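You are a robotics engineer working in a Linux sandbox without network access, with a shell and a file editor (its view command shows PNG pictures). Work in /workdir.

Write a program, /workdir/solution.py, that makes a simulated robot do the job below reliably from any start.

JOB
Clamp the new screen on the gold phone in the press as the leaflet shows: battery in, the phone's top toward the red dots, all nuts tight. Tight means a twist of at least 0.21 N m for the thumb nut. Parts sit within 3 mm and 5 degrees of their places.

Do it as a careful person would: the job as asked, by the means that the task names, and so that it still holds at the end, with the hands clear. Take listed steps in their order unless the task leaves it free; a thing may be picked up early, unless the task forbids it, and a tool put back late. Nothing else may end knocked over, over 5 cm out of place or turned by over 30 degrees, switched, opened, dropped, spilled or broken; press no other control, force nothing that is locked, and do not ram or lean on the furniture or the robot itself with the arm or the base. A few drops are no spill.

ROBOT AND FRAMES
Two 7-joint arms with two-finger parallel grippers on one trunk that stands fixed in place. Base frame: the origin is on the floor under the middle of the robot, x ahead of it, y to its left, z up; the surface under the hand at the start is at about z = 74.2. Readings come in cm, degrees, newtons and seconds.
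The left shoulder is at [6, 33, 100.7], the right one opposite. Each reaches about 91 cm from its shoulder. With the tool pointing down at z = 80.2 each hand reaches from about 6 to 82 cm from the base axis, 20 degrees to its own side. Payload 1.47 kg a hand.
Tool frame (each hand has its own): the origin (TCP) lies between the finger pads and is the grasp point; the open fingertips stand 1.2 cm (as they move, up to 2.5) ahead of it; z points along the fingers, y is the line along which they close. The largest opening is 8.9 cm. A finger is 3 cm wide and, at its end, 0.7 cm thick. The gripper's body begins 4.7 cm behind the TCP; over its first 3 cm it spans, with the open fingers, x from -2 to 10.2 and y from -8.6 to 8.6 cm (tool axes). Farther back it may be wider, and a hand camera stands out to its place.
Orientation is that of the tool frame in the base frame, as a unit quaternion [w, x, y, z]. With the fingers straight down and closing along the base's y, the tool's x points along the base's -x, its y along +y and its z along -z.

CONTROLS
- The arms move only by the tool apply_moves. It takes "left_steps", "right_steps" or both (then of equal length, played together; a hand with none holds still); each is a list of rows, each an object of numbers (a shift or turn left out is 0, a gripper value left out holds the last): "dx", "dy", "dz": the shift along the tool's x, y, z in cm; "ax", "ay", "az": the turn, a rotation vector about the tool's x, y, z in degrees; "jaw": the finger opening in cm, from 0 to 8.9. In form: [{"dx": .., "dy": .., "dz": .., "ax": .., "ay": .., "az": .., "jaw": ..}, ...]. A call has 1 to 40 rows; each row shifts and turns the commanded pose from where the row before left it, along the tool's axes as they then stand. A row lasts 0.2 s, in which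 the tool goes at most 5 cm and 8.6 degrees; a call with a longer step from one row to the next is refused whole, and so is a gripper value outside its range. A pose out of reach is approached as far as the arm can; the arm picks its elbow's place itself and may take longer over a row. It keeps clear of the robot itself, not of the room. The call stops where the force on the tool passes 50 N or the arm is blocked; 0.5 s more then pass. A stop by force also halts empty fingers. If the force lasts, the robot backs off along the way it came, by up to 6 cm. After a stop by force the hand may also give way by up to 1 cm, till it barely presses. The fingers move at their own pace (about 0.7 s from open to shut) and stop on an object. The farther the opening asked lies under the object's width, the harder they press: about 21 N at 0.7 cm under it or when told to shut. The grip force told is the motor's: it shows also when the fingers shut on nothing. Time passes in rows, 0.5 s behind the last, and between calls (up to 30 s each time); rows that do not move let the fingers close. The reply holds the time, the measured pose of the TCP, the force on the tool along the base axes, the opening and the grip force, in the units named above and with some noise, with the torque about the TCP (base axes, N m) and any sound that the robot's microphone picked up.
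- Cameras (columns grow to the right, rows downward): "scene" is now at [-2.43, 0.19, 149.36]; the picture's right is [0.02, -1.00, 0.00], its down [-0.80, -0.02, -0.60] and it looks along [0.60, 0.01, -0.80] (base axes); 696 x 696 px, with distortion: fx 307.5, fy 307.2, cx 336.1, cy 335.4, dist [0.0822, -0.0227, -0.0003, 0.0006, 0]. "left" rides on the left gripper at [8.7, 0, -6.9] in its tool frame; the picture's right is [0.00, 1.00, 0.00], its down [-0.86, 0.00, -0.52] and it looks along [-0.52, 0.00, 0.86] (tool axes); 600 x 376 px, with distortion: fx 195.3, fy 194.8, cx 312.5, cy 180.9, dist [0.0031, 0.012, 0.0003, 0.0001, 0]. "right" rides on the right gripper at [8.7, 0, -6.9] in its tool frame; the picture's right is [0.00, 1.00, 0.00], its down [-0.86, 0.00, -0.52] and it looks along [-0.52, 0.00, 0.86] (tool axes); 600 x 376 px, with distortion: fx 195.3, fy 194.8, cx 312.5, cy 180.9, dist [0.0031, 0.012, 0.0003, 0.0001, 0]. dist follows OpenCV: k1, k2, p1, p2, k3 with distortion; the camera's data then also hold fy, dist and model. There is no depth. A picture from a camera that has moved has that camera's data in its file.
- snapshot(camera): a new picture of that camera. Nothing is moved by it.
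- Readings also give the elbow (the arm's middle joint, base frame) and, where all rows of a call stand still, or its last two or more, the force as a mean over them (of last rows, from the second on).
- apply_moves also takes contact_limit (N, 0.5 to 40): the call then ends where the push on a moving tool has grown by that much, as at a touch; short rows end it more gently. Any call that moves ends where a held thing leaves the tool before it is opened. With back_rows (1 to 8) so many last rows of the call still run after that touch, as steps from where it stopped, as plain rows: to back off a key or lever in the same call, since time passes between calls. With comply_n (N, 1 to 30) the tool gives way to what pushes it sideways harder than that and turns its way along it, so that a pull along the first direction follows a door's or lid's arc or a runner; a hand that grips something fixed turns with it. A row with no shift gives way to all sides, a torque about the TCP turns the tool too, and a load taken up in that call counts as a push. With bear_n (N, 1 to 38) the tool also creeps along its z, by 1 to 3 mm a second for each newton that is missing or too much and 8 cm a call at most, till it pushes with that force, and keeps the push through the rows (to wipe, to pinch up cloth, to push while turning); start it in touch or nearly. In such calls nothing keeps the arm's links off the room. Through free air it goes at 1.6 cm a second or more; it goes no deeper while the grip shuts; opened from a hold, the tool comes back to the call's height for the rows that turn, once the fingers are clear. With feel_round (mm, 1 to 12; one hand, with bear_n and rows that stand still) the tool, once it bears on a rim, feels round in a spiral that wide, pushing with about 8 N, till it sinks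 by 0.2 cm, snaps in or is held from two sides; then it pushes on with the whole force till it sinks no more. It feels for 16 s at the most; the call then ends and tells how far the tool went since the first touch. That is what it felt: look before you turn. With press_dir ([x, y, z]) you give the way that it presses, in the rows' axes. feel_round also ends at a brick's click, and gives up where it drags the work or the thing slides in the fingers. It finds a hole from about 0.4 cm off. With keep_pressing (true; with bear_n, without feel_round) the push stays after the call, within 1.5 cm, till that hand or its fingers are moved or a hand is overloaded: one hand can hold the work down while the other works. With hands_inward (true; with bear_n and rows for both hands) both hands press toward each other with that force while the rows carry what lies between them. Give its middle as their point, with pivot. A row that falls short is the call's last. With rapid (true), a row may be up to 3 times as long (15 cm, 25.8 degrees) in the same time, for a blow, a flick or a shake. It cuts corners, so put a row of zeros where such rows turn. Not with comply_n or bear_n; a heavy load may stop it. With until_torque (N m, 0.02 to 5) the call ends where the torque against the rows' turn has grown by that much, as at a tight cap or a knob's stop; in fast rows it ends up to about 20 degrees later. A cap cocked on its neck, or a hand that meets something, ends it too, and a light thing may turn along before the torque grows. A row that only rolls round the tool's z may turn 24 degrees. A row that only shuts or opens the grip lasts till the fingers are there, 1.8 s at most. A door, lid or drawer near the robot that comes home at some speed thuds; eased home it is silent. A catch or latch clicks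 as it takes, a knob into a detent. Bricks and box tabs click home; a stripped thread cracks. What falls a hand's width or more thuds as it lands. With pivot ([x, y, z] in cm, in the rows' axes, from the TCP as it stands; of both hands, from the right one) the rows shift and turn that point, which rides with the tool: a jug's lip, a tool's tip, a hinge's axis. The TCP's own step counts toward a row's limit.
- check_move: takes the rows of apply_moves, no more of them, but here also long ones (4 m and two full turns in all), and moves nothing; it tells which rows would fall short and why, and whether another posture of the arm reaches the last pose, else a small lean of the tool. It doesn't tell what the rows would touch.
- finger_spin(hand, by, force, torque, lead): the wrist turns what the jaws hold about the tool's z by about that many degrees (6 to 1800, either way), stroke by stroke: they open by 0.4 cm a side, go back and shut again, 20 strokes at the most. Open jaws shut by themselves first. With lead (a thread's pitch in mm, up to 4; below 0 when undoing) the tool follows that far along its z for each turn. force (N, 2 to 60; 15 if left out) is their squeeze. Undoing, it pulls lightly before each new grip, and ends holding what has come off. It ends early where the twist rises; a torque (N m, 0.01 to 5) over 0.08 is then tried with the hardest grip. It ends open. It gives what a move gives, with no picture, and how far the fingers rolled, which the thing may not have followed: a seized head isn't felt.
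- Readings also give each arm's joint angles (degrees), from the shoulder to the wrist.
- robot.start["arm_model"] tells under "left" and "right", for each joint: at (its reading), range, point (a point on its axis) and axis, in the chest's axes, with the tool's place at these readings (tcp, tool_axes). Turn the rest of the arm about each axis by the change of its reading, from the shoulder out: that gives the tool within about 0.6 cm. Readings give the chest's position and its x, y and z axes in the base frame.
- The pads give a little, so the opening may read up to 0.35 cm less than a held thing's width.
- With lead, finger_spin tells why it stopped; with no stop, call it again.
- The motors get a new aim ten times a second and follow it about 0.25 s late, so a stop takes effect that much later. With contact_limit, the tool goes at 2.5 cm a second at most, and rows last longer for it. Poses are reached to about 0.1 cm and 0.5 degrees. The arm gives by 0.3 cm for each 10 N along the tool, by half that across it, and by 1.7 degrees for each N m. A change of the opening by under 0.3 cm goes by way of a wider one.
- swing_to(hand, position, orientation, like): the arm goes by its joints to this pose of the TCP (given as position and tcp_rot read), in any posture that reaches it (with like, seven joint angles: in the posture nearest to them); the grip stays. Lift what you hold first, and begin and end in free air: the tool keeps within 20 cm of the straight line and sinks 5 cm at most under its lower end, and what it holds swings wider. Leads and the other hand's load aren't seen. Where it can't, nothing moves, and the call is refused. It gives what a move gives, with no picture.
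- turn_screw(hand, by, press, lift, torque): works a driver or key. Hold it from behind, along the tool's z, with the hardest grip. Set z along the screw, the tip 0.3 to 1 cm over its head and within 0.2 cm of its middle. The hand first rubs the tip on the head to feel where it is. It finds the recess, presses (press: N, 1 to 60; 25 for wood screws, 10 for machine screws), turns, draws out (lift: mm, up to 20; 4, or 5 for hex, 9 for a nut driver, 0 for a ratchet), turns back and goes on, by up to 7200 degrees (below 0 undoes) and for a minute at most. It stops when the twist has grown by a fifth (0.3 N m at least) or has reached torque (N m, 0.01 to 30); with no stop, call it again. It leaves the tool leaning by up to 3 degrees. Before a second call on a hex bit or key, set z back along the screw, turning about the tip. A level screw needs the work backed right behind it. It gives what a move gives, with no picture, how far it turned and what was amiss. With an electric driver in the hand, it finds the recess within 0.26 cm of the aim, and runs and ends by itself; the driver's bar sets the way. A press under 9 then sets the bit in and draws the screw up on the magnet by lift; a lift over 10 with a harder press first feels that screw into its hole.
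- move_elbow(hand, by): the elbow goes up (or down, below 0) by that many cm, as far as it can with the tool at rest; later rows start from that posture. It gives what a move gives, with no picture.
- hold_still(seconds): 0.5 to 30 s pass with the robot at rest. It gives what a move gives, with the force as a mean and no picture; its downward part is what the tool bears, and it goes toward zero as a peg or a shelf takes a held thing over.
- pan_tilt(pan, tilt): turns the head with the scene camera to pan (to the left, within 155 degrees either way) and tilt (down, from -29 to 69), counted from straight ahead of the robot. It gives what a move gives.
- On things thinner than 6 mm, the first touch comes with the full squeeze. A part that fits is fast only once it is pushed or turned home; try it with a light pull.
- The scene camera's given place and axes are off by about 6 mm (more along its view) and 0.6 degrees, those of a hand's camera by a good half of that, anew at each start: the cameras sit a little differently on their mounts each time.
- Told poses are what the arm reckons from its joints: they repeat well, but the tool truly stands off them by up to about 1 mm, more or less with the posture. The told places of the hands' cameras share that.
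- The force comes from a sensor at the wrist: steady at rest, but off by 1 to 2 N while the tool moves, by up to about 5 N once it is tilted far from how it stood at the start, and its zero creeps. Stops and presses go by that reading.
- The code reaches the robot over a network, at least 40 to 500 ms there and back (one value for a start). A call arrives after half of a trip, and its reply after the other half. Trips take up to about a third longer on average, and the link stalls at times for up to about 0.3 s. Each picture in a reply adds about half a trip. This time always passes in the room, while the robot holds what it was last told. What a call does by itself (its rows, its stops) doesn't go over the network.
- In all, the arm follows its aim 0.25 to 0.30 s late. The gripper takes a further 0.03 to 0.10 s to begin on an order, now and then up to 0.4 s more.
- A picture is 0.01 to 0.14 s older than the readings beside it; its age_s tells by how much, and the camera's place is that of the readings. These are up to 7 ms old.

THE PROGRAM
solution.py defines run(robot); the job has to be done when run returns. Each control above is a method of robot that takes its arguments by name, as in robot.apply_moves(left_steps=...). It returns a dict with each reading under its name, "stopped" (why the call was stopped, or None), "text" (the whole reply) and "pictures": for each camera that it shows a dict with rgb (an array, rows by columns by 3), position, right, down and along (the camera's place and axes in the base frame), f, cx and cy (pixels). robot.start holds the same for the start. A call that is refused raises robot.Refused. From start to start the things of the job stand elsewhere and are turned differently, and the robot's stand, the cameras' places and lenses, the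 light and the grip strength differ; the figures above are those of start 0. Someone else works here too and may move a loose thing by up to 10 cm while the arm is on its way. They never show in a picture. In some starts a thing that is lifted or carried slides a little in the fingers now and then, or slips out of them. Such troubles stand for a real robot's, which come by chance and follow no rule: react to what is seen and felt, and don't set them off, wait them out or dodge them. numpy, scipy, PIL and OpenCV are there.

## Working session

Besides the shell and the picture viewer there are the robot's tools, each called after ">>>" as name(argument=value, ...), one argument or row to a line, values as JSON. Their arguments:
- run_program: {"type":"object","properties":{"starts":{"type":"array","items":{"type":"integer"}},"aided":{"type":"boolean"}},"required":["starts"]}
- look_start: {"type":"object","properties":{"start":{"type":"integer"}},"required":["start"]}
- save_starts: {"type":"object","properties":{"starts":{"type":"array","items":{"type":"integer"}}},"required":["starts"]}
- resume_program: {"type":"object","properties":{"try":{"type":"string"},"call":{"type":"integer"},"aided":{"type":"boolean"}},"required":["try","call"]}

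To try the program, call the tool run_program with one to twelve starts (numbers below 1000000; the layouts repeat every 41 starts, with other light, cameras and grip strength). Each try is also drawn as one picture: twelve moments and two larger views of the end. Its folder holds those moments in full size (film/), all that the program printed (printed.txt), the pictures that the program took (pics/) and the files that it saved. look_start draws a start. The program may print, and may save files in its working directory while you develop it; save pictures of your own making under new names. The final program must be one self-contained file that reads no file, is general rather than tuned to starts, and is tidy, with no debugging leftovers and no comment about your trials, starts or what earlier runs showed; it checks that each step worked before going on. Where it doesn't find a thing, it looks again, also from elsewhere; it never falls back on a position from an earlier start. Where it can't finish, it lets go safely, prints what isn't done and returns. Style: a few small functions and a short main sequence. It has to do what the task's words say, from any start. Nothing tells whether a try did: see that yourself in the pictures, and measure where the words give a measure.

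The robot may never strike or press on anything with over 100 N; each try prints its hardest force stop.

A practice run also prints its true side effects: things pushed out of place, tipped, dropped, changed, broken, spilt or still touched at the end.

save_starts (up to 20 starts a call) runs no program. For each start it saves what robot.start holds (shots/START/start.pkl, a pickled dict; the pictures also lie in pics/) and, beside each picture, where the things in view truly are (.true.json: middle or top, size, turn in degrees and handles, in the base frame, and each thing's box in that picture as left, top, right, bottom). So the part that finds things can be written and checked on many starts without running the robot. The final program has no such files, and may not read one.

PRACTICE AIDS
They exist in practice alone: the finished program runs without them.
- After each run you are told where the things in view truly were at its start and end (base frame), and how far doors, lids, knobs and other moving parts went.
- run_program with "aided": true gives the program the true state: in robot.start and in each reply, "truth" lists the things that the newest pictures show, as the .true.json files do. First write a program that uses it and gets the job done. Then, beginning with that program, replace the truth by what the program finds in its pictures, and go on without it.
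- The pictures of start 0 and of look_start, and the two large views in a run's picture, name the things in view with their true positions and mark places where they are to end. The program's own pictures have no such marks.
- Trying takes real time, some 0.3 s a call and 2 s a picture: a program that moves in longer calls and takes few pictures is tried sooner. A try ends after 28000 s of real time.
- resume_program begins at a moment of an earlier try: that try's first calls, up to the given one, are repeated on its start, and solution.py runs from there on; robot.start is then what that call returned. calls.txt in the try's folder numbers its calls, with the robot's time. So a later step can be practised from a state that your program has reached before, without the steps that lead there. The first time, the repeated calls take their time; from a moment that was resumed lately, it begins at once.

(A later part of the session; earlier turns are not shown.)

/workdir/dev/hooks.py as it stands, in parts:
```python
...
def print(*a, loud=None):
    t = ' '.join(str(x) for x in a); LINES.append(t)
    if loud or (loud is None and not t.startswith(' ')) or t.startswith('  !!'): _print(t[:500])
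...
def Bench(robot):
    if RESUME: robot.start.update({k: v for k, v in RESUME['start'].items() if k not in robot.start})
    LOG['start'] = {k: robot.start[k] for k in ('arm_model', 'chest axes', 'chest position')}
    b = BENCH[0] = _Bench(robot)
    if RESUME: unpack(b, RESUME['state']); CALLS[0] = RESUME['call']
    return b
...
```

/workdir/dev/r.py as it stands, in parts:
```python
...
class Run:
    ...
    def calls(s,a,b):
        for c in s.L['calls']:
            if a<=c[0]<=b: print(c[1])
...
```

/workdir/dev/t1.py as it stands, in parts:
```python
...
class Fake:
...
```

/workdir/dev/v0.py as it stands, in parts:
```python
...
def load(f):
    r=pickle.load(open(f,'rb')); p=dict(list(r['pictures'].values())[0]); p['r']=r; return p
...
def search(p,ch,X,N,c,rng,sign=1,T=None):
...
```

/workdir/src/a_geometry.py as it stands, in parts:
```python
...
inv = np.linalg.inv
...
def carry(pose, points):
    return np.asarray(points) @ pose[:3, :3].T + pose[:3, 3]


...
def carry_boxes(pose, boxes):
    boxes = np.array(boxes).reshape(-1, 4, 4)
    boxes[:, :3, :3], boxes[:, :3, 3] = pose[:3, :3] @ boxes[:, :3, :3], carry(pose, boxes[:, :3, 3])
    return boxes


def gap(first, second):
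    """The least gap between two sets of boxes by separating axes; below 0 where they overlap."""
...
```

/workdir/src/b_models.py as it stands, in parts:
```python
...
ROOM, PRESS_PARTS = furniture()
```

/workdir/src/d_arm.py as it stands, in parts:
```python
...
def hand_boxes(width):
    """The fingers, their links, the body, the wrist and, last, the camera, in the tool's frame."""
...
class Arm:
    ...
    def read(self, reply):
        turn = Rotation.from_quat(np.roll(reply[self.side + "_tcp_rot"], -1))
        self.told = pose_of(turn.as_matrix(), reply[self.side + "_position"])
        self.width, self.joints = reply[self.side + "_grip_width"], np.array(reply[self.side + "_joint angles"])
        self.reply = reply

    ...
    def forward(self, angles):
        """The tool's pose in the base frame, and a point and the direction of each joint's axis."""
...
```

View /workdir/ov.png

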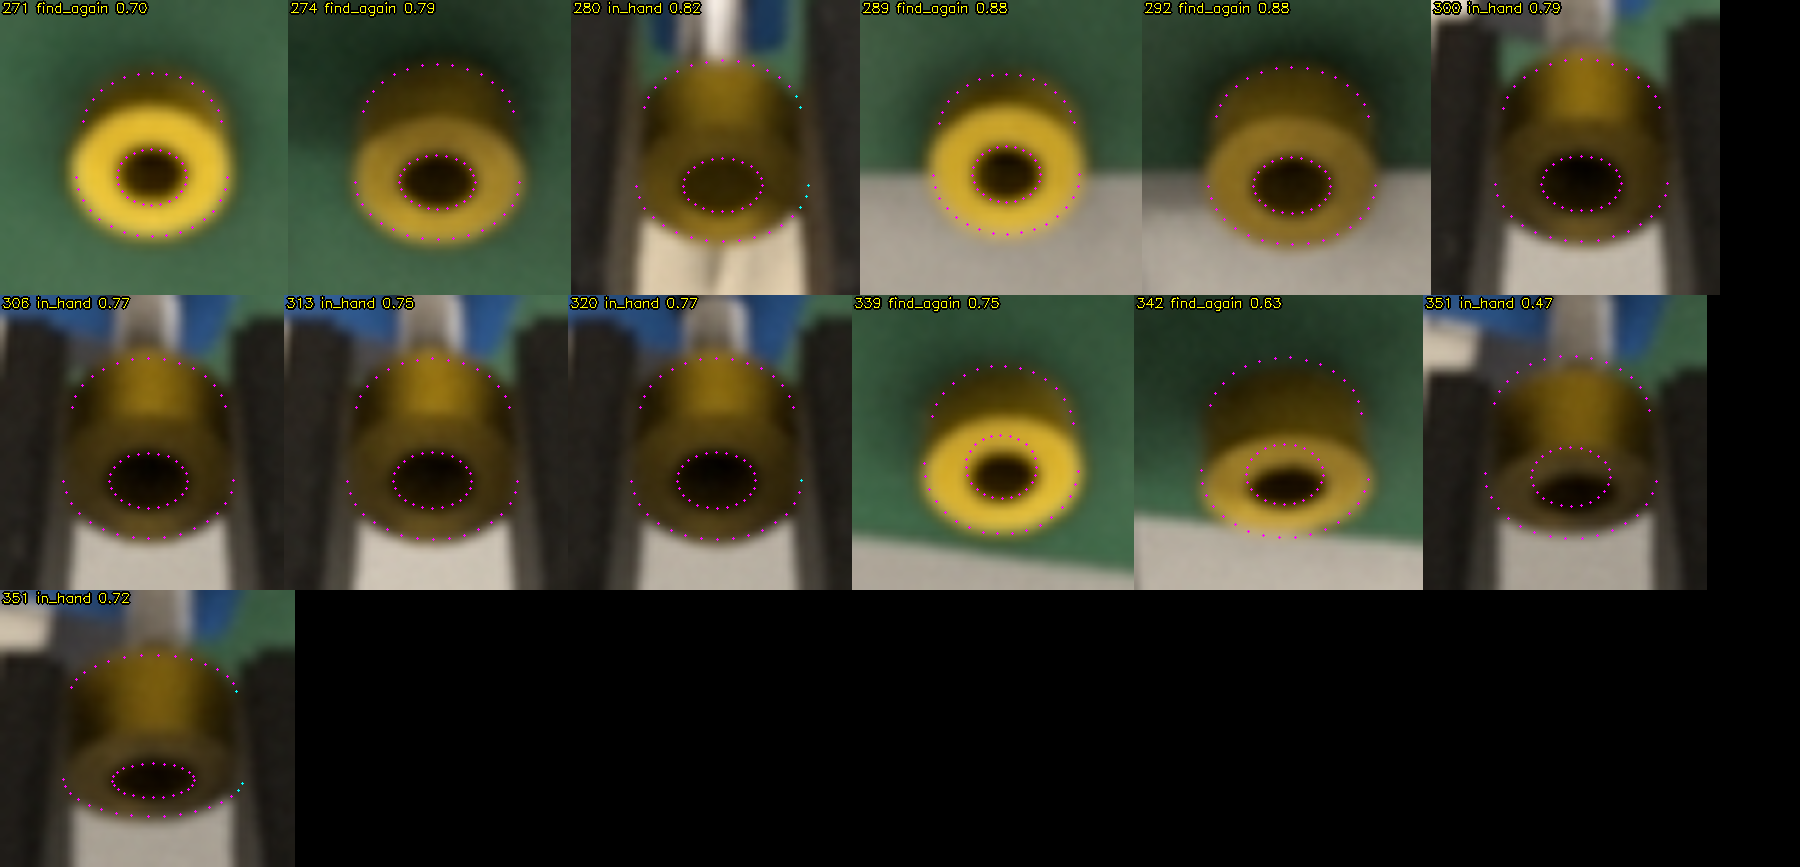

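```bash
cd /workdir && cat > /tmp/d.py <<'E'
import pickle,glob,re,numpy as np
np.set_printoptions(precision=2,suppress=True)
for d in sorted(glob.glob('runs/020_*')):
    L=pickle.load(open(d+'/log.pkl','rb')); calls=L['calls']; F=[f for f in L['fits'] if f['who']=='in_hand']
    out={}
    for i,c in enumerate(calls):
        if ('drop_in/lower' in c[1] or 'start_thread/lower' in c[1]) and 'bear' not in calls[i-1][1]:
            f=[f for f in F if f['views'][0]<c[0]][-1]; tool=L['views'][f['views'][0]]['tool']; held=np.linalg.inv(tool)@f['pose']
            top=(c[3]@held)[2,3]; s=f"{top:.2f}"+('' if 'STOP' in c[1] else 'f')
            m=re.search(r'first touch: \[(.*)\]',calls[i+1][2])
            if m:
                v=np.array(eval(m.group(1))); w=c[3][:3,:3].T@v
                s+=f"({w[0]:.1f},{w[1]:.1f},{v[2]:.1f})"
            out.setdefault(f['shape'].split()[-1],[]).append(s)
    print(d[9:],' | '.join(k+' '+' '.join(v) for k,v in out.items()))
E
python /tmp/d.py
```

```text
start0 stop 2.28f 2.30f | pad 2.61 2.57 0.81 1.97 | phone 1.05f | battery 1.66 | screen 2.25 1.61 | plate 2.87f | bar 4.29 4.03f | buffer 5.62 7.02(-0.1,-0.1,-2.0) 5.16f 5.21f | nut 7.35(-0.0,-0.0,-0.2) 7.37(0.1,-0.0,-0.1) 7.33(-0.0,-0.0,-0.1) 7.40(-0.0,-0.0,-0.1)
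start1 stop 2.36f 2.25f | pad 0.85 1.97 | phone 1.06 | battery 1.62 | screen 1.72 | plate 2.85f | bar 7.05(-0.1,-0.1,-3.1) 4.04f | buffer 5.12f 6.69(-0.3,-0.1,-1.8) 6.96(-0.1,0.0,-1.9) 6.92(0.3,0.1,-1.9) | nut 7.30(0.0,-0.0,-0.1) 7.46(0.0,-0.0,-0.0) 7.42(-0.0,-0.0,-0.1) 7.42(0.1,-0.0,-0.1)
start12 stop 2.27f 2.29f | pad 0.68 2.09 | phone 2.54 1.14 | battery 1.79 | screen 1.68 | plate 2.81f | bar 4.05f 4.08f | buffer 6.92(-0.1,-0.0,-1.9) 6.97(-0.2,0.1,-2.0) 5.14f 5.13f | nut 7.44(-0.0,0.0,-0.1) 7.26(-0.0,-0.0,-0.0) 7.42(0.0,-0.0,-0.0) 7.41(0.0,0.0,-0.1)
start15 stop 3.25(-0.0,-0.0,-0.0) 2.34 | pad 2.61 1.12 1.16 2.59 2.43 2.66 2.65 2.71 2.57 2.66 2.52 0.71 1.95f | phone 1.10f | battery 1.72 | screen 1.67 | plate 2.86f | bar 4.13f 4.10f | buffer 5.05f 6.85(-0.1,-0.0,-1.9) 5.09f 6.75(-0.1,-0.2,-0.0) | nut 7.44(-0.0,0.0,-0.0) 7.61(-0.2,0.0,-0.3) 7.50(0.0,-0.0,-0.0) 7.39(-0.0,-0.0,-0.1)
start19 stop 2.32f 2.30 | pad 2.56 0.65 2.06 | phone 1.13 | battery 1.74 | screen 1.77 | plate 2.86f | bar 4.01f 4.05f | buffer 6.96(-0.1,0.0,-1.9) 6.89(-0.2,-0.1,-2.0)
start2 stop 2.36f 2.25f | pad 2.65 0.77 2.50 2.09 | phone 1.13 | battery 1.84 | screen 1.65 | plate 2.87f | bar 7.02(0.1,-0.1,-0.1) 7.08(-0.0,-0.1,-3.0) | buffer 5.10f 6.55 6.54 6.54 6.54 6.58(-0.3,-0.2,-1.8) 6.74(-0.2,-0.0,-0.1) 6.68(-0.3,-0.1,-1.8) | nut 7.41(0.0,-0.0,-0.1) 7.25(0.0,-0.0,-0.1) 7.21(-0.0,-0.0,-0.0) 7.31(0.0,0.0,-0.0)
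start4 stop 2.27f 2.29 | pad 2.65 2.63 2.52 2.68 0.93 2.09 | phone 1.15 | battery 1.67 | screen 1.63 | plate 2.94 | bar 4.09f 4.03f | buffer 5.07 6.94(-0.1,-0.0,-2.0) 5.05f 5.06f | nut 7.26(-0.0,-0.0,-0.2) 7.28(0.0,-0.0,-0.0) 7.37(-0.0,0.0,-0.0) 7.35(-0.0,-0.0,-0.1)
start5 stop 2.32f 2.31f | pad 0.83 2.00 | phone 2.55 1.18f | battery 1.60 | screen 1.77 | plate 2.85f | bar 4.17f 4.31 | buffer 5.17 7.00(-0.2,-0.1,0.0) 5.09f 5.06 | nut 7.58(-0.1,-0.1,-0.4) 7.63(-0.2,-0.1,-0.3) 7.35(0.0,-0.0,-0.0)
start6 stop 2.37f 2.25 | pad 2.59 0.62 2.57 2.26 | phone 1.07f | battery 1.77 | screen 1.65 | plate 2.88f | bar 4.02f 3.97f | buffer 5.11f 5.21 5.05 5.05f | nut 7.40(-0.0,0.0,-0.1) 7.31(-0.0,-0.0,-0.0) 7.41(0.0,0.0,-0.1) 7.45(0.0,0.1,-0.1)
start7 stop 2.31f 2.32f | pad 2.56 0.84 1.96f | phone 1.19 | battery 1.74 | screen 1.54 | plate 2.87f | bar 4.10f 4.08f | buffer 6.99(-0.0,0.1,-1.9) 6.92(-0.1,-0.1,-0.0) 5.09 6.95(-0.1,0.1,-1.9) | nut 7.70(0.2,-0.1,-0.3) 7.44(-0.0,-0.0,-0.1) 7.44(0.1,0.0,-0.0) 7.48(0.0,0.0,-0.0)
start8 stop 2.53 2.38f | pad 2.56 2.68 2.59 0.60 2.03 | phone 1.12f | battery 1.61 | screen 1.53 | plate 2.82f | bar 4.22f 4.35f | buffer 5.15f 5.22f 5.27f 6.89(-0.2,0.1,-2.0) | nut 7.43(0.0,-0.0,-0.1) 7.44(0.0,0.0,-0.0) 7.27(0.0,-0.0,-0.1) 7.37(0.0,-0.0,-0.1)
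start9 stop 2.46
```

```bash
cd /workdir && cat > /tmp/d.py <<'E'
exec(open('dev/r.py').read().split("if __name__")[0])
R=Run('20_8'); b=Bench(Fake(8)); st=R.L['states'][-1][1]
for a,(o,m,g) in zip(b.arms,st['arms']): a.origin=o
for c in R.L['calls']:
    if c[0] in (86,88,89,91,93,94,103,106,109,110):
        G=np.array([[gap(carry_boxes(c[3],[h]),[o]) for o in ROOM[1:]] for h in hand_boxes(4.0)]); k=np.unravel_index(G.argmin(),G.shape)
        T,P,A=b.right.forward(c[4]); P=carry(inv(b.right.origin),P)
        print(c[1][:130],G.min().round(2),k[0],k[1]+1,P[5].round(0),c[4].round(0))
E
python /tmp/d.py; python dev/r.py 20_8 pics 87 90
```

```text
#86 t197 r take/travel [ -0.24 -38.3    7.17   6.97   0.36] w3.96 g0.1 F[0.0, 1.4, 0.5] T[-0.12, 0.0, 0.0] 0.47 3 4 [ -7. -42.  32.] [-51.  49.  63. 100. -49.  63.  22.]
#88 t199 r take/align/move [ -0.33 -38.62   6.93   6.86   0.26] w3.96 g0.1 F[0.2, 0.6, -0.1] T[-0.06, 0.03, 0.01] 0.15 3 4 [ -7. -42.  32.] [-51.  49.  63. 100. -49.  63.  22.]
#89 t201 r take/lower [ -0.27 -38.61   4.12   6.86   0.26] w3.96 g0.0 F[0.2, 1.7, 0.8] T[-0.17, 0.02, -0.01] 0.17 3 4 [ -7. -42.  29.] [-49.  51.  60. 101. -51.  60.  23.]
#91 t203 r take/align/move [ -0.28 -38.59   4.01   6.86   0.26] w3.96 g0.0 F[0.0, 1.0, 0.6] T[-0.1, 0.0, 0.01] 0.19 3 4 [ -7. -42.  29.] [-49.  51.  60. 101. -51.  60.  23.]
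#93 t205 r take/align/move [ -0.21 -38.44   4.03   6.86   0.26] w3.96 g0.0 F[0.2, 0.2, -0.5] T[0.02, 0.01, 0.0] 0.33 3 4 [ -7. -42.  29.] [-49.  51.  60. 101. -51.  60.  23.]
#94 t207 r take/lower [ -0.16 -38.37   3.44   6.86   0.41] w3.96 g0.2 F[-0.2, 0.4, -0.6] T[-0.02, -0.03, 0.0] STOP row 5 (right ha 0.42 3 4 [ -7. -42.  28.] [-48.  51.  59. 101. -52.  59.  23.]
#103 t226 r take/travel [ -0.26 -38.23   6.47  96.96   0.46] w8.84 g0.1 F[0.1, 0.0, -0.5] T[0.0, 0.02, 0.0] 0.84 9 4 [ -6. -42.  31.] [-54.  59.  72.  99. -59.  70. -64.]
#106 t230 r take/lower [ -0.21 -38.27   3.32  96.88   0.46] w8.84 g0.1 F[0.3, 0.1, -0.7] T[-0.02, 0.04, 0.0] 0.79 9 4 [ -6. -43.  28.] [-53.  61.  69.  99. -62.  67. -63.]
#109 t232 r take/align/move [ -0.36 -38.21   3.2   96.88   0.46] w8.84 g0.0 F[0.4, 0.4, -0.8] T[-0.06, 0.05, 0.0] 0.85 9 4 [ -6. -43.  28.] [-53.  61.  69. 100. -62.  67. -63.]
#110 t234 r take/align/move [ -0.28 -38.23   3.19  96.88   0.46] w8.84 g0.0 F[0.0, 0.3, -0.6] T[-0.05, 0.0, 0.0] 0.83 9 4 [ -6. -43.  28.] [-53.  61.  69.  99. -62.  67. -63.]
```

View /workdir/ov.png

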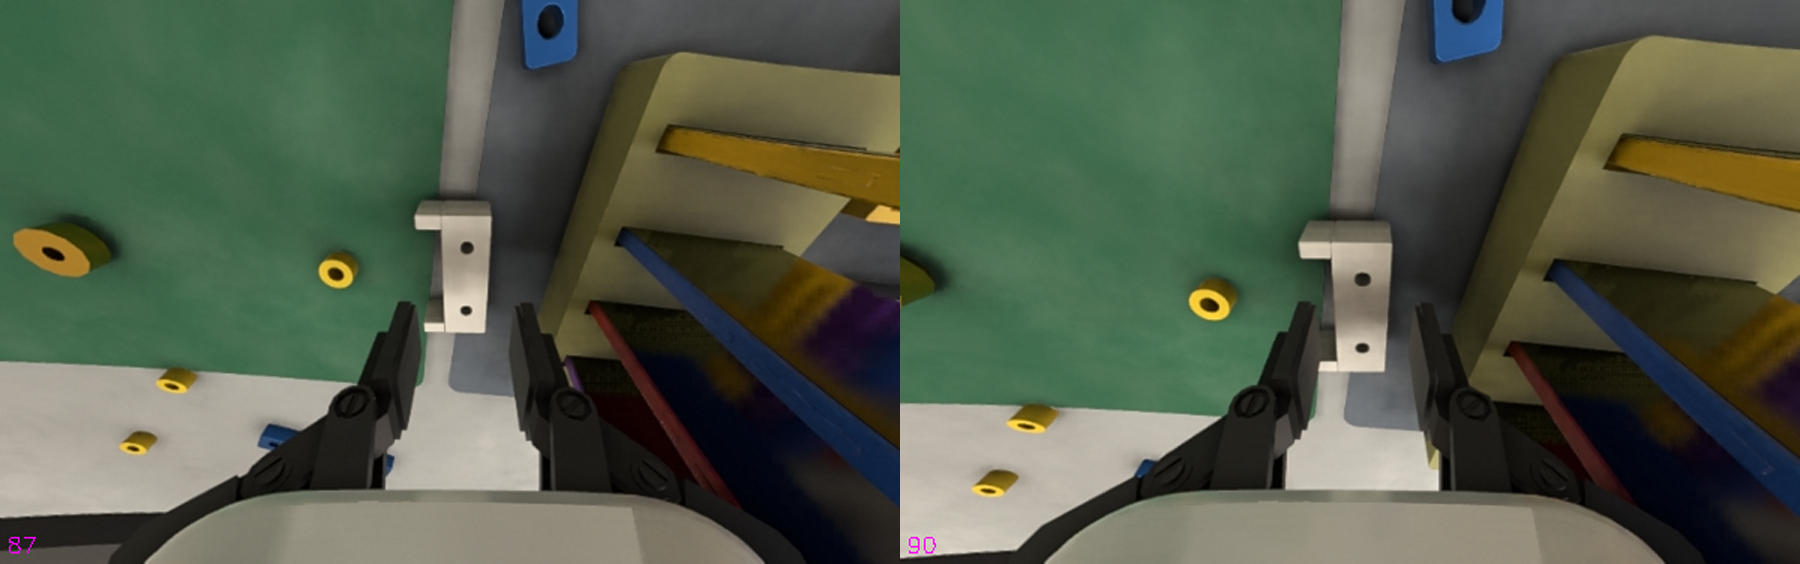

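```bash
cd /workdir && ls && wc -l src/*.py && cat src/a_geometry.py src/b_models.py
```

```text
a.png
b.png
dev
ov.png
ov2.png
pics
runs
shots
solution.py
src
start0
  112 src/a_geometry.py
  120 src/b_models.py
  144 src/c_vision.py
  194 src/d_arm.py
  207 src/e_bench.py
  123 src/f_plan.py
  302 src/g_steps.py
 1202 total
"""Clamp a new screen on the gold phone in the screen press, step by step as the leaflet shows.

Lengths are in cm and angles in degrees. A pose is a 4 x 4 matrix. A part's frame lies in the middle of its top face,
x along its length. The press's frame lies in the middle of its plate's top, x toward the red dots.
"""
import functools
import itertools

import cv2
import numpy as np
from scipy.optimize import least_squares
from scipy.spatial.transform import Rotation

inv = np.linalg.inv
norm = np.linalg.norm


# ---------------------------------------------------------------- poses and boxes

def frame(x=0.0, y=0.0, z=0.0, yaw=0.0, pitch=0.0, roll=0.0):
    """A shift, then turns about z, y and x."""
    (cy, cp, cr), (sy, sp, sr) = np.cos(np.radians([yaw, pitch, roll])), np.sin(np.radians([yaw, pitch, roll]))
    return np.array([[cy * cp, cy * sp * sr - sy * cr, cy * sp * cr + sy * sr, x],
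                     [sy * cp, sy * sp * sr + cy * cr, sy * sp * cr - cy * sr, y],
                     [-sp, cp * sr, cp * cr, z], [0, 0, 0, 1]])


def pose_of(rotation, position):
    pose = np.eye(4)
    pose[:3, :3], pose[:3, 3] = Rotation.from_matrix(rotation).as_matrix(), position
    return pose


def carry(pose, points):
    return np.asarray(points) @ pose[:3, :3].T + pose[:3, 3]


def turn_of(rotation):
    return Rotation.from_matrix(rotation[:3, :3]).as_rotvec(degrees=True)


def rotation_by(turn):
    return Rotation.from_rotvec(turn, degrees=True).as_matrix()


def wrap(angle, period=360):
    return (angle + period / 2) % period - period / 2


def yaw_of(pose):
    return np.degrees(np.arctan2(pose[1, 0], pose[0, 0]))


def lean_of(pose):
    return np.degrees(np.arccos(min(1.0, abs(pose[2, 2]))))


def level(pose):
    return frame(*pose[:3, 3], yaw_of(pose))


def settled(pose):
    """The pose, made level unless it clearly leans."""
    return level(pose) if lean_of(pose) < 4 else pose


def apart(a, b):
    """The level distance between two poses."""
    return norm(a[:2, 3] - b[:2, 3])


def box(x, y, z, pose=np.eye(4)):
    """A box with these spans in a frame: its pose, with its half sizes in the spare row."""
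    spans = np.array([x, y, z], float)
    result = pose @ frame(*spans.mean(1))
    result[3, :3] = abs(spans[:, 1] - spans[:, 0]) / 2
    return result


def carry_boxes(pose, boxes):
    boxes = np.array(boxes).reshape(-1, 4, 4)
    boxes[:, :3, :3], boxes[:, :3, 3] = pose[:3, :3] @ boxes[:, :3, :3], carry(pose, boxes[:, :3, 3])
    return boxes


def gap(first, second):
    """The least gap between two sets of boxes by separating axes; below 0 where they overlap."""
    first, second = np.asarray(first), np.asarray(second)
    near = norm(first[:, None, :3, 3] - second[None, :, :3, 3], axis=2) \
        - norm(first[:, 3, :3], axis=1)[:, None] - norm(second[:, 3, :3], axis=1) < 3
    if not near.any():
        return 3.0
    a, b = first[np.nonzero(near)[0]], second[np.nonzero(near)[1]]
    u, v = a[:, :3, :3].transpose(0, 2, 1), b[:, :3, :3].transpose(0, 2, 1)
    axes = np.concatenate([u, v, np.cross(u[:, :, None], v[:, None]).reshape(-1, 9, 3)], axis=1)
    length = norm(axes, axis=2)
    spans = sum((abs(axes @ c[:, :3, :3]) * c[:, None, 3, :3]).sum(2) for c in (a, b))
    gaps = (abs((axes * (a - b)[:, None, :3, 3]).sum(2)) - spans) / np.maximum(length, 1e-3)
    return min(3.0, np.where(length > 1e-3, gaps, -99).max(1).min())


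def screened(points, eye, boxes):
    """Which points have a box between them and the eye."""
    boxes = np.asarray(boxes).reshape(-1, 4, 4)
    start = (points[None] - boxes[:, None, :3, 3]) @ boxes[:, :3, :3]
    way = (eye - points)[None] @ boxes[:, :3, :3] + 1e-9
    half = boxes[:, None, 3, :3]
    one, other = (-half - start) / way, (half - start) / way
    enter, leave = np.minimum(one, other).max(2), np.maximum(one, other).min(2)
    return ((enter < leave) & (leave > 0.02) & (enter < 1)).any(0)


# ---------------------------------------------------------------- what the things look like

# Colour mixes that fall across an edge from its inside to its outside; ANY stands for any change of colour.
MIXES = np.array([[1, -1, 0], [0.5, 0.5, -1], [-1, 0, 1], [1, -1, 0], [0.33, 0.34, 0.33], [0, 0, 0]])
RED, YELLOW, BLUE, NOT_GREEN, LIGHT, ANY = range(6)
FULL_CONTRAST = np.array([0.3, 0.25, 0.25, 0.1, 0.1, 0.06])
# Where an edge shows: always; on the sides away from the camera; on the sides toward it.
ALWAYS, FAR, NEAR = range(3)


def edge(points, normals, z, mix, sign=1, side=ALWAYS):
    """Rows of x, y, z, outward normal x and y, colour mix, sign of its fall, and side."""
    return np.column_stack(np.broadcast_arrays(*points.T, z, *normals.T, mix, sign, side)).astype(float)


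def circle(x, y, radius, mix, sign=1, z=0.0, side=ALWAYS, count=16):
    angles = np.arange(count) * 2 * np.pi / count
    normals = np.column_stack([np.cos(angles), np.sin(angles)])
    return edge([x, y] + radius * normals, normals, z, mix, sign, side)


def line(start, end, mix, sign=1, z=0.0, side=ALWAYS, count=8):
    """A straight edge with its inside on the left."""
    way = np.subtract(end, start)
    points = start + np.linspace(0, 1, count)[:, None] * way
    return edge(points, np.tile([way[1], -way[0]], (count, 1)) / norm(way), z, mix, sign, side)


def oblong(x, y, length, width, mix, sign=1, z=0.0, side=ALWAYS, corner=0.3, count=10):
    a, b = length / 2, width / 2
    c, d = a - corner, b - corner
    sides = [((a, -d), (a, d)), ((c, b), (-c, b)), ((-a, d), (-a, -d)), ((-c, -b), (c, -b))]
    return np.vstack([line(np.add(p, (x, y)), np.add(q, (x, y)), mix, sign, z, side, count) for p, q in sides])


def outline(length, width, height, mix, sign=1, corner=0.7):
    """The silhouette of a slab: its top edges on the far sides and its bottom edges on the near ones."""
    return np.vstack([oblong(0, 0, length, width, mix, sign, 0, FAR, corner),
                      oblong(0, 0, length, width, mix, sign, -height, NEAR, corner)])


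def pit(x, y, length, width, depth):
    """The three dark sides of the phone's bright bay: at its floor on the far sides, at its brim on the near ones."""
    edges = np.vstack([oblong(x, y, length, width, LIGHT, 1, z, side, 0.5) for z, side in ((-depth, FAR), (0, NEAR))])
    return edges[edges[:, 4] > -0.5]


class Shape:
    """A kind of thing: its size, the turn after which it looks the same (0: round), the groups of edges by which
    it is found, and those by which it is measured."""

    def __init__(self, name, size, period, marks, details=(), instead=()):
        self.name, self.size, self.period, self.marks = name, size, period, marks
        self.edges = np.vstack(instead or [*marks, *details])
        self.height = size[2]

    def boxes(self, pose):
        a, b, z = self.size[0] / 2, self.size[1] / 2, (-self.height, 0)
        if self is STOP:
            return [box((-a, a), (-b, b), z, pose)] + [box((s * 2.97, s * a), (b, 2.45), z, pose) for s in (1, -1)]
        if self.period == 0:
            return [box((-a, a), (-0.58 * a, 0.58 * a), z, pose @ frame(yaw=yaw)) for yaw in (0, 60, 120)]
        return [box((-a, a), (-b, b), z, pose)]


LONG, WIDE = 12.38, 5.78
STUDS = [(3.8, 4.8), (-3.8, -4.8), (3.8, -4.8), (-3.8, 4.8)]
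PINS = [(7.5, 2.0), (7.5, -2.0), (-7.5, 2.0), (-7.5, -2.0)]
TABLE, MAT, TRAY, PIN_TOP, STOP_TOP, STUD_TOP = -1.4, -1.2, 0.07, 1.1, 2.3, 6.1

PRESS = Shape("press", (18.54, 12.96, 1.2), 360,
              [circle(7.6, 5.2, 0.8, RED, count=20), circle(7.6, -5.2, 0.8, RED, count=20),
               oblong(0, 0, 18.54, 12.96, NOT_GREEN, side=FAR, corner=0.9, count=20)],
              [circle(x, y, 0.75, LIGHT, z=2.85, count=20) for x, y in STUDS]
              + [circle(x, y, 0.325, LIGHT, z=6.12, side=FAR, count=14) for x, y in STUDS]
              + [circle(x, y, 0.28, LIGHT, z=1.01, count=10) for x, y in PINS]
              + [circle(0, y, 0.46, LIGHT, z=-0.53, count=12) for y in (7.7, -7.7)])
STOP = Shape("end stop", (7.4, 2.4, 2.3), 360,
             [circle(2, -0.05, 0.345, LIGHT, -1, count=12), circle(-2, -0.05, 0.345, LIGHT, -1, count=12),
              np.vstack([line((-3.4, -1.2), (3.4, -1.2), LIGHT), line((2.6, 1.2), (-2.6, 1.2), LIGHT),
                         line((3.7, -0.9), (3.7, 2.1), LIGHT, count=5), line((-3.7, 2.1), (-3.7, -0.9), LIGHT, count=5)]),
              np.vstack([line((2.975, 2.2), (2.975, 1.5), LIGHT, count=3), line((-2.975, 1.5), (-2.975, 2.2), LIGHT, count=3),
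                         line((3.45, 2.45), (3.2, 2.45), LIGHT, count=2), line((-3.2, 2.45), (-3.45, 2.45), LIGHT, count=2)])])
PAD = Shape("silicone pad", (LONG, WIDE, 0.5), 180, [outline(LONG, WIDE, 0.5, RED)])
PHONE = Shape("phone", (LONG, WIDE, 0.6), 360, [circle(5.09, -1.68, 0.4, RED), pit(-0.48, -0.89, 8.78, 3.6, 0.42)],
              [line((5.81, -2.0), (5.81, 2.0), YELLOW, -1, -0.2), line((5.0, 2.44), (-5.0, 2.44), YELLOW, -1)])
BATTERY = Shape("battery", (8.6, 3.35, 0.4), 360,
                [oblong(3.89, 0, 0.74, 2.42, RED, corner=0.22, count=9), oblong(0, 0, 8.54, 3.36, ANY, side=FAR, count=7)])
SCREEN = Shape("screen", (LONG, WIDE, 0.3), 360,
               [oblong(5.37, -1.79, 1.11, 1.05, RED, corner=0.25, count=4), oblong(0, 0, 9.02, 5.08, LIGHT, -1),
                oblong(0, 0, LONG, WIDE, LIGHT, side=FAR, corner=1.0)])
PLATE = Shape("press plate", (LONG, WIDE, 1.0), 180, [oblong(0, 0, LONG, WIDE, ANY, corner=0.7)],
              [oblong(0, 0, LONG, WIDE, ANY, z=-1.0, side=NEAR, corner=0.7)])
BAR = Shape("clamp bar", (12.2, 2.0, 1.2), 180,
            [circle(4.8, 0, 0.48, BLUE, -1), circle(-4.8, 0, 0.48, BLUE, -1), oblong(0, 0, 12.2, 2.0, BLUE, corner=0.4)])
BUFFER = Shape("rubber buffer", (1.9, 1.9, 1.0), 0,
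               [circle(0, 0, 0.945, YELLOW, side=FAR, count=32), circle(0, 0, 0.435, YELLOW, -1, count=24)],
               [circle(0, 0, 0.925, YELLOW, z=-1.0, side=NEAR, count=32)])
NUT = Shape("thumb nut", (2.76, 2.76, 1.5), 0,
            [circle(0, 0, 1.375, YELLOW, count=32), circle(0, 0, 0.405, YELLOW, -1, count=24)],
            instead=[circle(0, 0, 1.375, ANY, count=36), circle(0, 0, 0.405, LIGHT, -1, count=20)])
FLATS = (PAD, PHONE, BATTERY, SCREEN, PLATE)
NEEDED = {STOP: 2, PAD: 2, PHONE: 1, BATTERY: 1, SCREEN: 1, PLATE: 1, BAR: 2, BUFFER: 4, NUT: 4}


def furniture():
    """What stands round the press and must not be touched, then the press's own parts."""
    leaflets = [box((0, 10), span, (0, 30.3), frame(20.4, 0, TABLE, pitch=28.8)) for span in ((-22.5, 19.6), (-100, -54))]
    rack = [box((-11, 10.5), (-53.5, -44), (TABLE, 2.2)), box((-8.5, 8.5), (-52, -45.2), (TABLE, 14.2))]
    dock = [box((-12, 16), (-110, -56), (TABLE, 3))]
    walls = [box((41, 60), (-110, 70), (TABLE, 80)), box((-70, 60), (55, 70), (TABLE, 80))]
    table = [box((-70, 60), (-110, 70), (-10, TABLE - 0.6))]
    plate = [box((-9.27, 9.27), (-6.48, 6.48), (MAT, -0.4)), box((-1, 1), (-8.7, 8.7), (MAT, -0.5))]
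    posts = [box((-r, r), (-r, r), (0, top), frame(x, y))
             for places, r, top in ((STUDS, 0.72, 2.8), (STUDS, 0.38, STUD_TOP), (PINS, 0.3, PIN_TOP)) for x, y in places]
    return table + leaflets + rack + dock + walls, plate + posts


ROOM, PRESS_PARTS = furniture()
```

```bash
cd /workdir && cat src/c_vision.py
```

```text
# ---------------------------------------------------------------- seeing

class View:
    """A hand camera's picture with the camera's and the tool's pose, and the boxes that hide things in it."""

    def __init__(self, picture, camera, tool, blinds, gains):
        self.picture, self.camera, self.tool, self.blinds = picture, camera, tool, list(blinds)
        self.rgb = (picture["rgb"] * gains).astype(np.float32)

    def project(self, points):
        p, local = self.picture, carry(inv(self.camera), points)
        x, y = np.clip(local[:, :2] / np.maximum(local[:, 2:], 0.1), -4, 4).T
        (k1, k2, p1, p2, k3), r2 = p["dist"], x * x + y * y
        scale = 1 + r2 * (k1 + r2 * (k2 + r2 * k3))
        return np.column_stack([p["f"] * (x * scale + 2 * p1 * x * y + p2 * (r2 + 2 * x * x)) + p["cx"],
                                p["fy"] * (y * scale + p1 * (r2 + 2 * y * y) + 2 * p2 * x * y) + p["cy"]])

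    def colours(self, pixels):
        """The colours at a 2-D array of pixel places."""
        return cv2.remap(self.rgb, pixels.astype(np.float32), None, cv2.INTER_CUBIC, borderMode=cv2.BORDER_REPLICATE)

    def shows(self, points, blinds=()):
        pixels, size = self.project(points), np.array(self.rgb.shape[1::-1])
        inside = ((pixels > 4) & (pixels < size - 5)).all(1)
        return inside & ~screened(points, self.camera[:3, 3], [*self.blinds, *blinds])


def white_balance(rgb):
    """Gains that make the bench, the largest pale surface in view, grey."""
    pixels = rgb[::4, ::4].reshape(-1, 3).astype(float)
    pale = pixels[(np.ptp(pixels, axis=1) < 0.3 * pixels.max(1)) & (pixels.min(1) > 70) & (pixels.max(1) < 245)]
    grey = np.median(pale, axis=0) if len(pale) else np.ones(3)
    return grey.mean() / grey


class Edges:
    """For each of a shape's edge points in view, the strongest edge of the picture within reach pixels of it."""

    def __init__(self, view, shape, pose, reach, blinds=()):
        points, normals = carry(pose, shape.edges[:, :3]), shape.edges[:, 3:5] @ pose[:3, :2].T
        facing = shape.edges[:, 7] != np.where(((points - view.camera[:3, 3]) * normals).sum(1) > 0, NEAR, FAR)
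        pixels = view.project(points)
        along = view.project(points + 0.02 * np.cross(pose[:3, 2], normals)) - pixels
        across = along[:, ::-1] * [1, -1] / (norm(along, axis=1)[:, None] + 1e-9)
        across *= np.sign(((view.project(points + 0.02 * normals) - pixels) * across).sum(1))[:, None]
        steps = np.arange(-reach - 1, reach + 1.1, 0.25)
        profile = view.colours(pixels[:, None] + steps[:, None] * across[:, None])
        fall, mix = profile[:, :-8] - profile[:, 8:], shape.edges[:, 5].astype(int)
        strength = np.where(mix[:, None] == ANY, norm(fall, axis=2) / 1.7,
                            (fall * MIXES[mix][:, None]).sum(2) * shape.edges[:, 6:7])
        best = strength.argmax(1)
        peak = np.clip(best, 1, strength.shape[1] - 2)
        before, top, after = (strength[np.arange(len(best)), peak + k] for k in (-1, 0, 1))
        shift = steps[peak + 4] + 0.125 * np.clip((before - after) / (before - 2 * top + after - 1e-9), -1, 1)
        shown = facing & view.shows(points, blinds)
        real = shown & (best == peak) & (top > 8)
        self.view, self.expected = view, max(shown.sum(), 0.6 * facing.sum())
        self.points, self.across = shape.edges[real, :3], across[real]
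        self.pixels = pixels[real] + shift[real, None] * self.across

    def misses(self, pose):
        """How many pixels the shape's edges lie off those of the picture if it has this pose."""
        return ((self.view.project(carry(pose, self.points)) - self.pixels) * self.across).sum(1)


def soften(misses, scale):
    return scale * np.arctan(misses / scale)


def fit(views, shape, guess, spread, blinds=(), yaw=0.0, reaches=(4, 3, 2, 1.5)):
    """The pose near the guess that fits the edges best, and the share of the shape's edges that agree with it.

    spread tells how far the guess may be off in x, y, z, yaw, pitch and roll, in its own axes turned by yaw."""
    def moved(change):
        return guess @ frame(yaw=yaw) @ frame(*change * spread) @ frame(yaw=-yaw)

    def misses(change):
        pose = moved(change)
        return np.concatenate([edges.misses(pose) for edges in found])

    change = np.zeros(6)
    for reach in reaches:
        found = [Edges(view, shape, moved(change), reach, blinds) for view in views]
        if len(misses(change)) < 12:
            return guess, 0.0
        change = least_squares(lambda c: np.r_[soften(misses(c), reach / 2), 0.6 * c], change, max_nfev=10).x
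    return moved(change), (abs(misses(change)) < 0.8).sum() / sum(edges.expected for edges in found)


def best_fit(views, shape, guesses, spread, blinds=(), yaw=0.0):
    return max((fit(views, shape, guess, spread, blinds, yaw) for guess in guesses), key=lambda result: result[1])


def plausible(view, shape, pose):
    """The press plate has no marks but its outline, which other things share; its face has to be plain grey."""
    if shape is not PLATE:
        return True
    points = carry(pose, [(x, y, 0) for x in np.linspace(-5, 5, 7) for y in np.linspace(-2.2, 2.2, 4)])
    colours = view.colours(view.project(points)[None])[0]
    return ((np.ptp(colours, axis=1) < 0.16 * colours.max(1)) & (colours.min(1) > 65)).mean() > 0.75


def match(view, shape, plane, span, yaws, cell):
    """Maps, over a patch of a plane, of how well the shape's marks show there, and at which yaw they do best."""
    rim = int((norm(shape.size[:2]) / 2 + 1.5) / cell)
    xs, ys = ((np.arange(-rim, round(2 * s / cell) + rim + 1) * cell - s) for s in span)
    grid = np.stack(np.meshgrid(xs, ys, [0.0], indexing="ij"), -1).reshape(-1, 3)
    top = view.colours(view.project(carry(plane, grid)).reshape(len(xs), len(ys), 2))
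    rows, columns, contrasts = len(xs) - 2 * rim, len(ys) - 2 * rim, {}

    def contrast(mix, sign, step):
        if (mix, sign, step) not in contrasts:
            inner, outer = np.roll(top, step, (0, 1)), np.roll(top, (-step[0], -step[1]), (0, 1))
            fall = norm(inner - outer, axis=2) / 1.7 if mix == ANY else sign * (inner - outer) @ MIXES[mix]
            level = (inner + outer).mean(2) + 30
            contrasts[mix, sign, step] = np.clip(fall / level / FULL_CONTRAST[mix], -0.5, 1).astype(np.float32)
        return contrasts[mix, sign, step]

    best, best_yaw = np.zeros((rows, columns), np.float32), np.zeros((rows, columns))
    for yaw in yaws:
        turn, score = frame(yaw=yaw)[:2, :2].T, np.ones_like(best)
        for mark in shape.marks:
            mark, total = mark[mark[:, 7] != NEAR], np.zeros_like(best)
            places = np.rint(mark[:, :2] @ turn / cell).astype(int) + rim
            steps = np.rint(mark[:, 3:5] @ turn * max(1.2, 0.2 / cell)).astype(int)
            for (i, j), step, (mix, sign) in zip(places, steps, mark[:, 5:7].astype(int)):
                total += contrast(mix, sign, tuple(step))[i:i + rows, j:j + columns]
            score *= np.maximum(total / len(mark), 0)
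        best_yaw[score > best], best = yaw, np.maximum(best, score)
    return best ** (1 / len(shape.marks)), best_yaw


def detect(view, shape, plane, span, turn=180, cell=0.2, count=1):
    """The best places for the shape within span and turn of a pose, as (score, pose), the best first."""
    turn = min(turn, shape.period / 2)
    score, yaw = match(view, shape, plane, span, np.arange(-turn, turn + 1, 3), cell)
    found = []
    while len(found) < count and score.max() > 0.3:
        i, j = np.unravel_index(score.argmax(), score.shape)
        found.append((float(score[i, j]), plane @ frame(i * cell - span[0], j * cell - span[1], 0, yaw[i, j])))
        cv2.circle(score, (int(j), int(i)), int(0.8 * shape.size[1] / cell), 0, -1)
    return found
```

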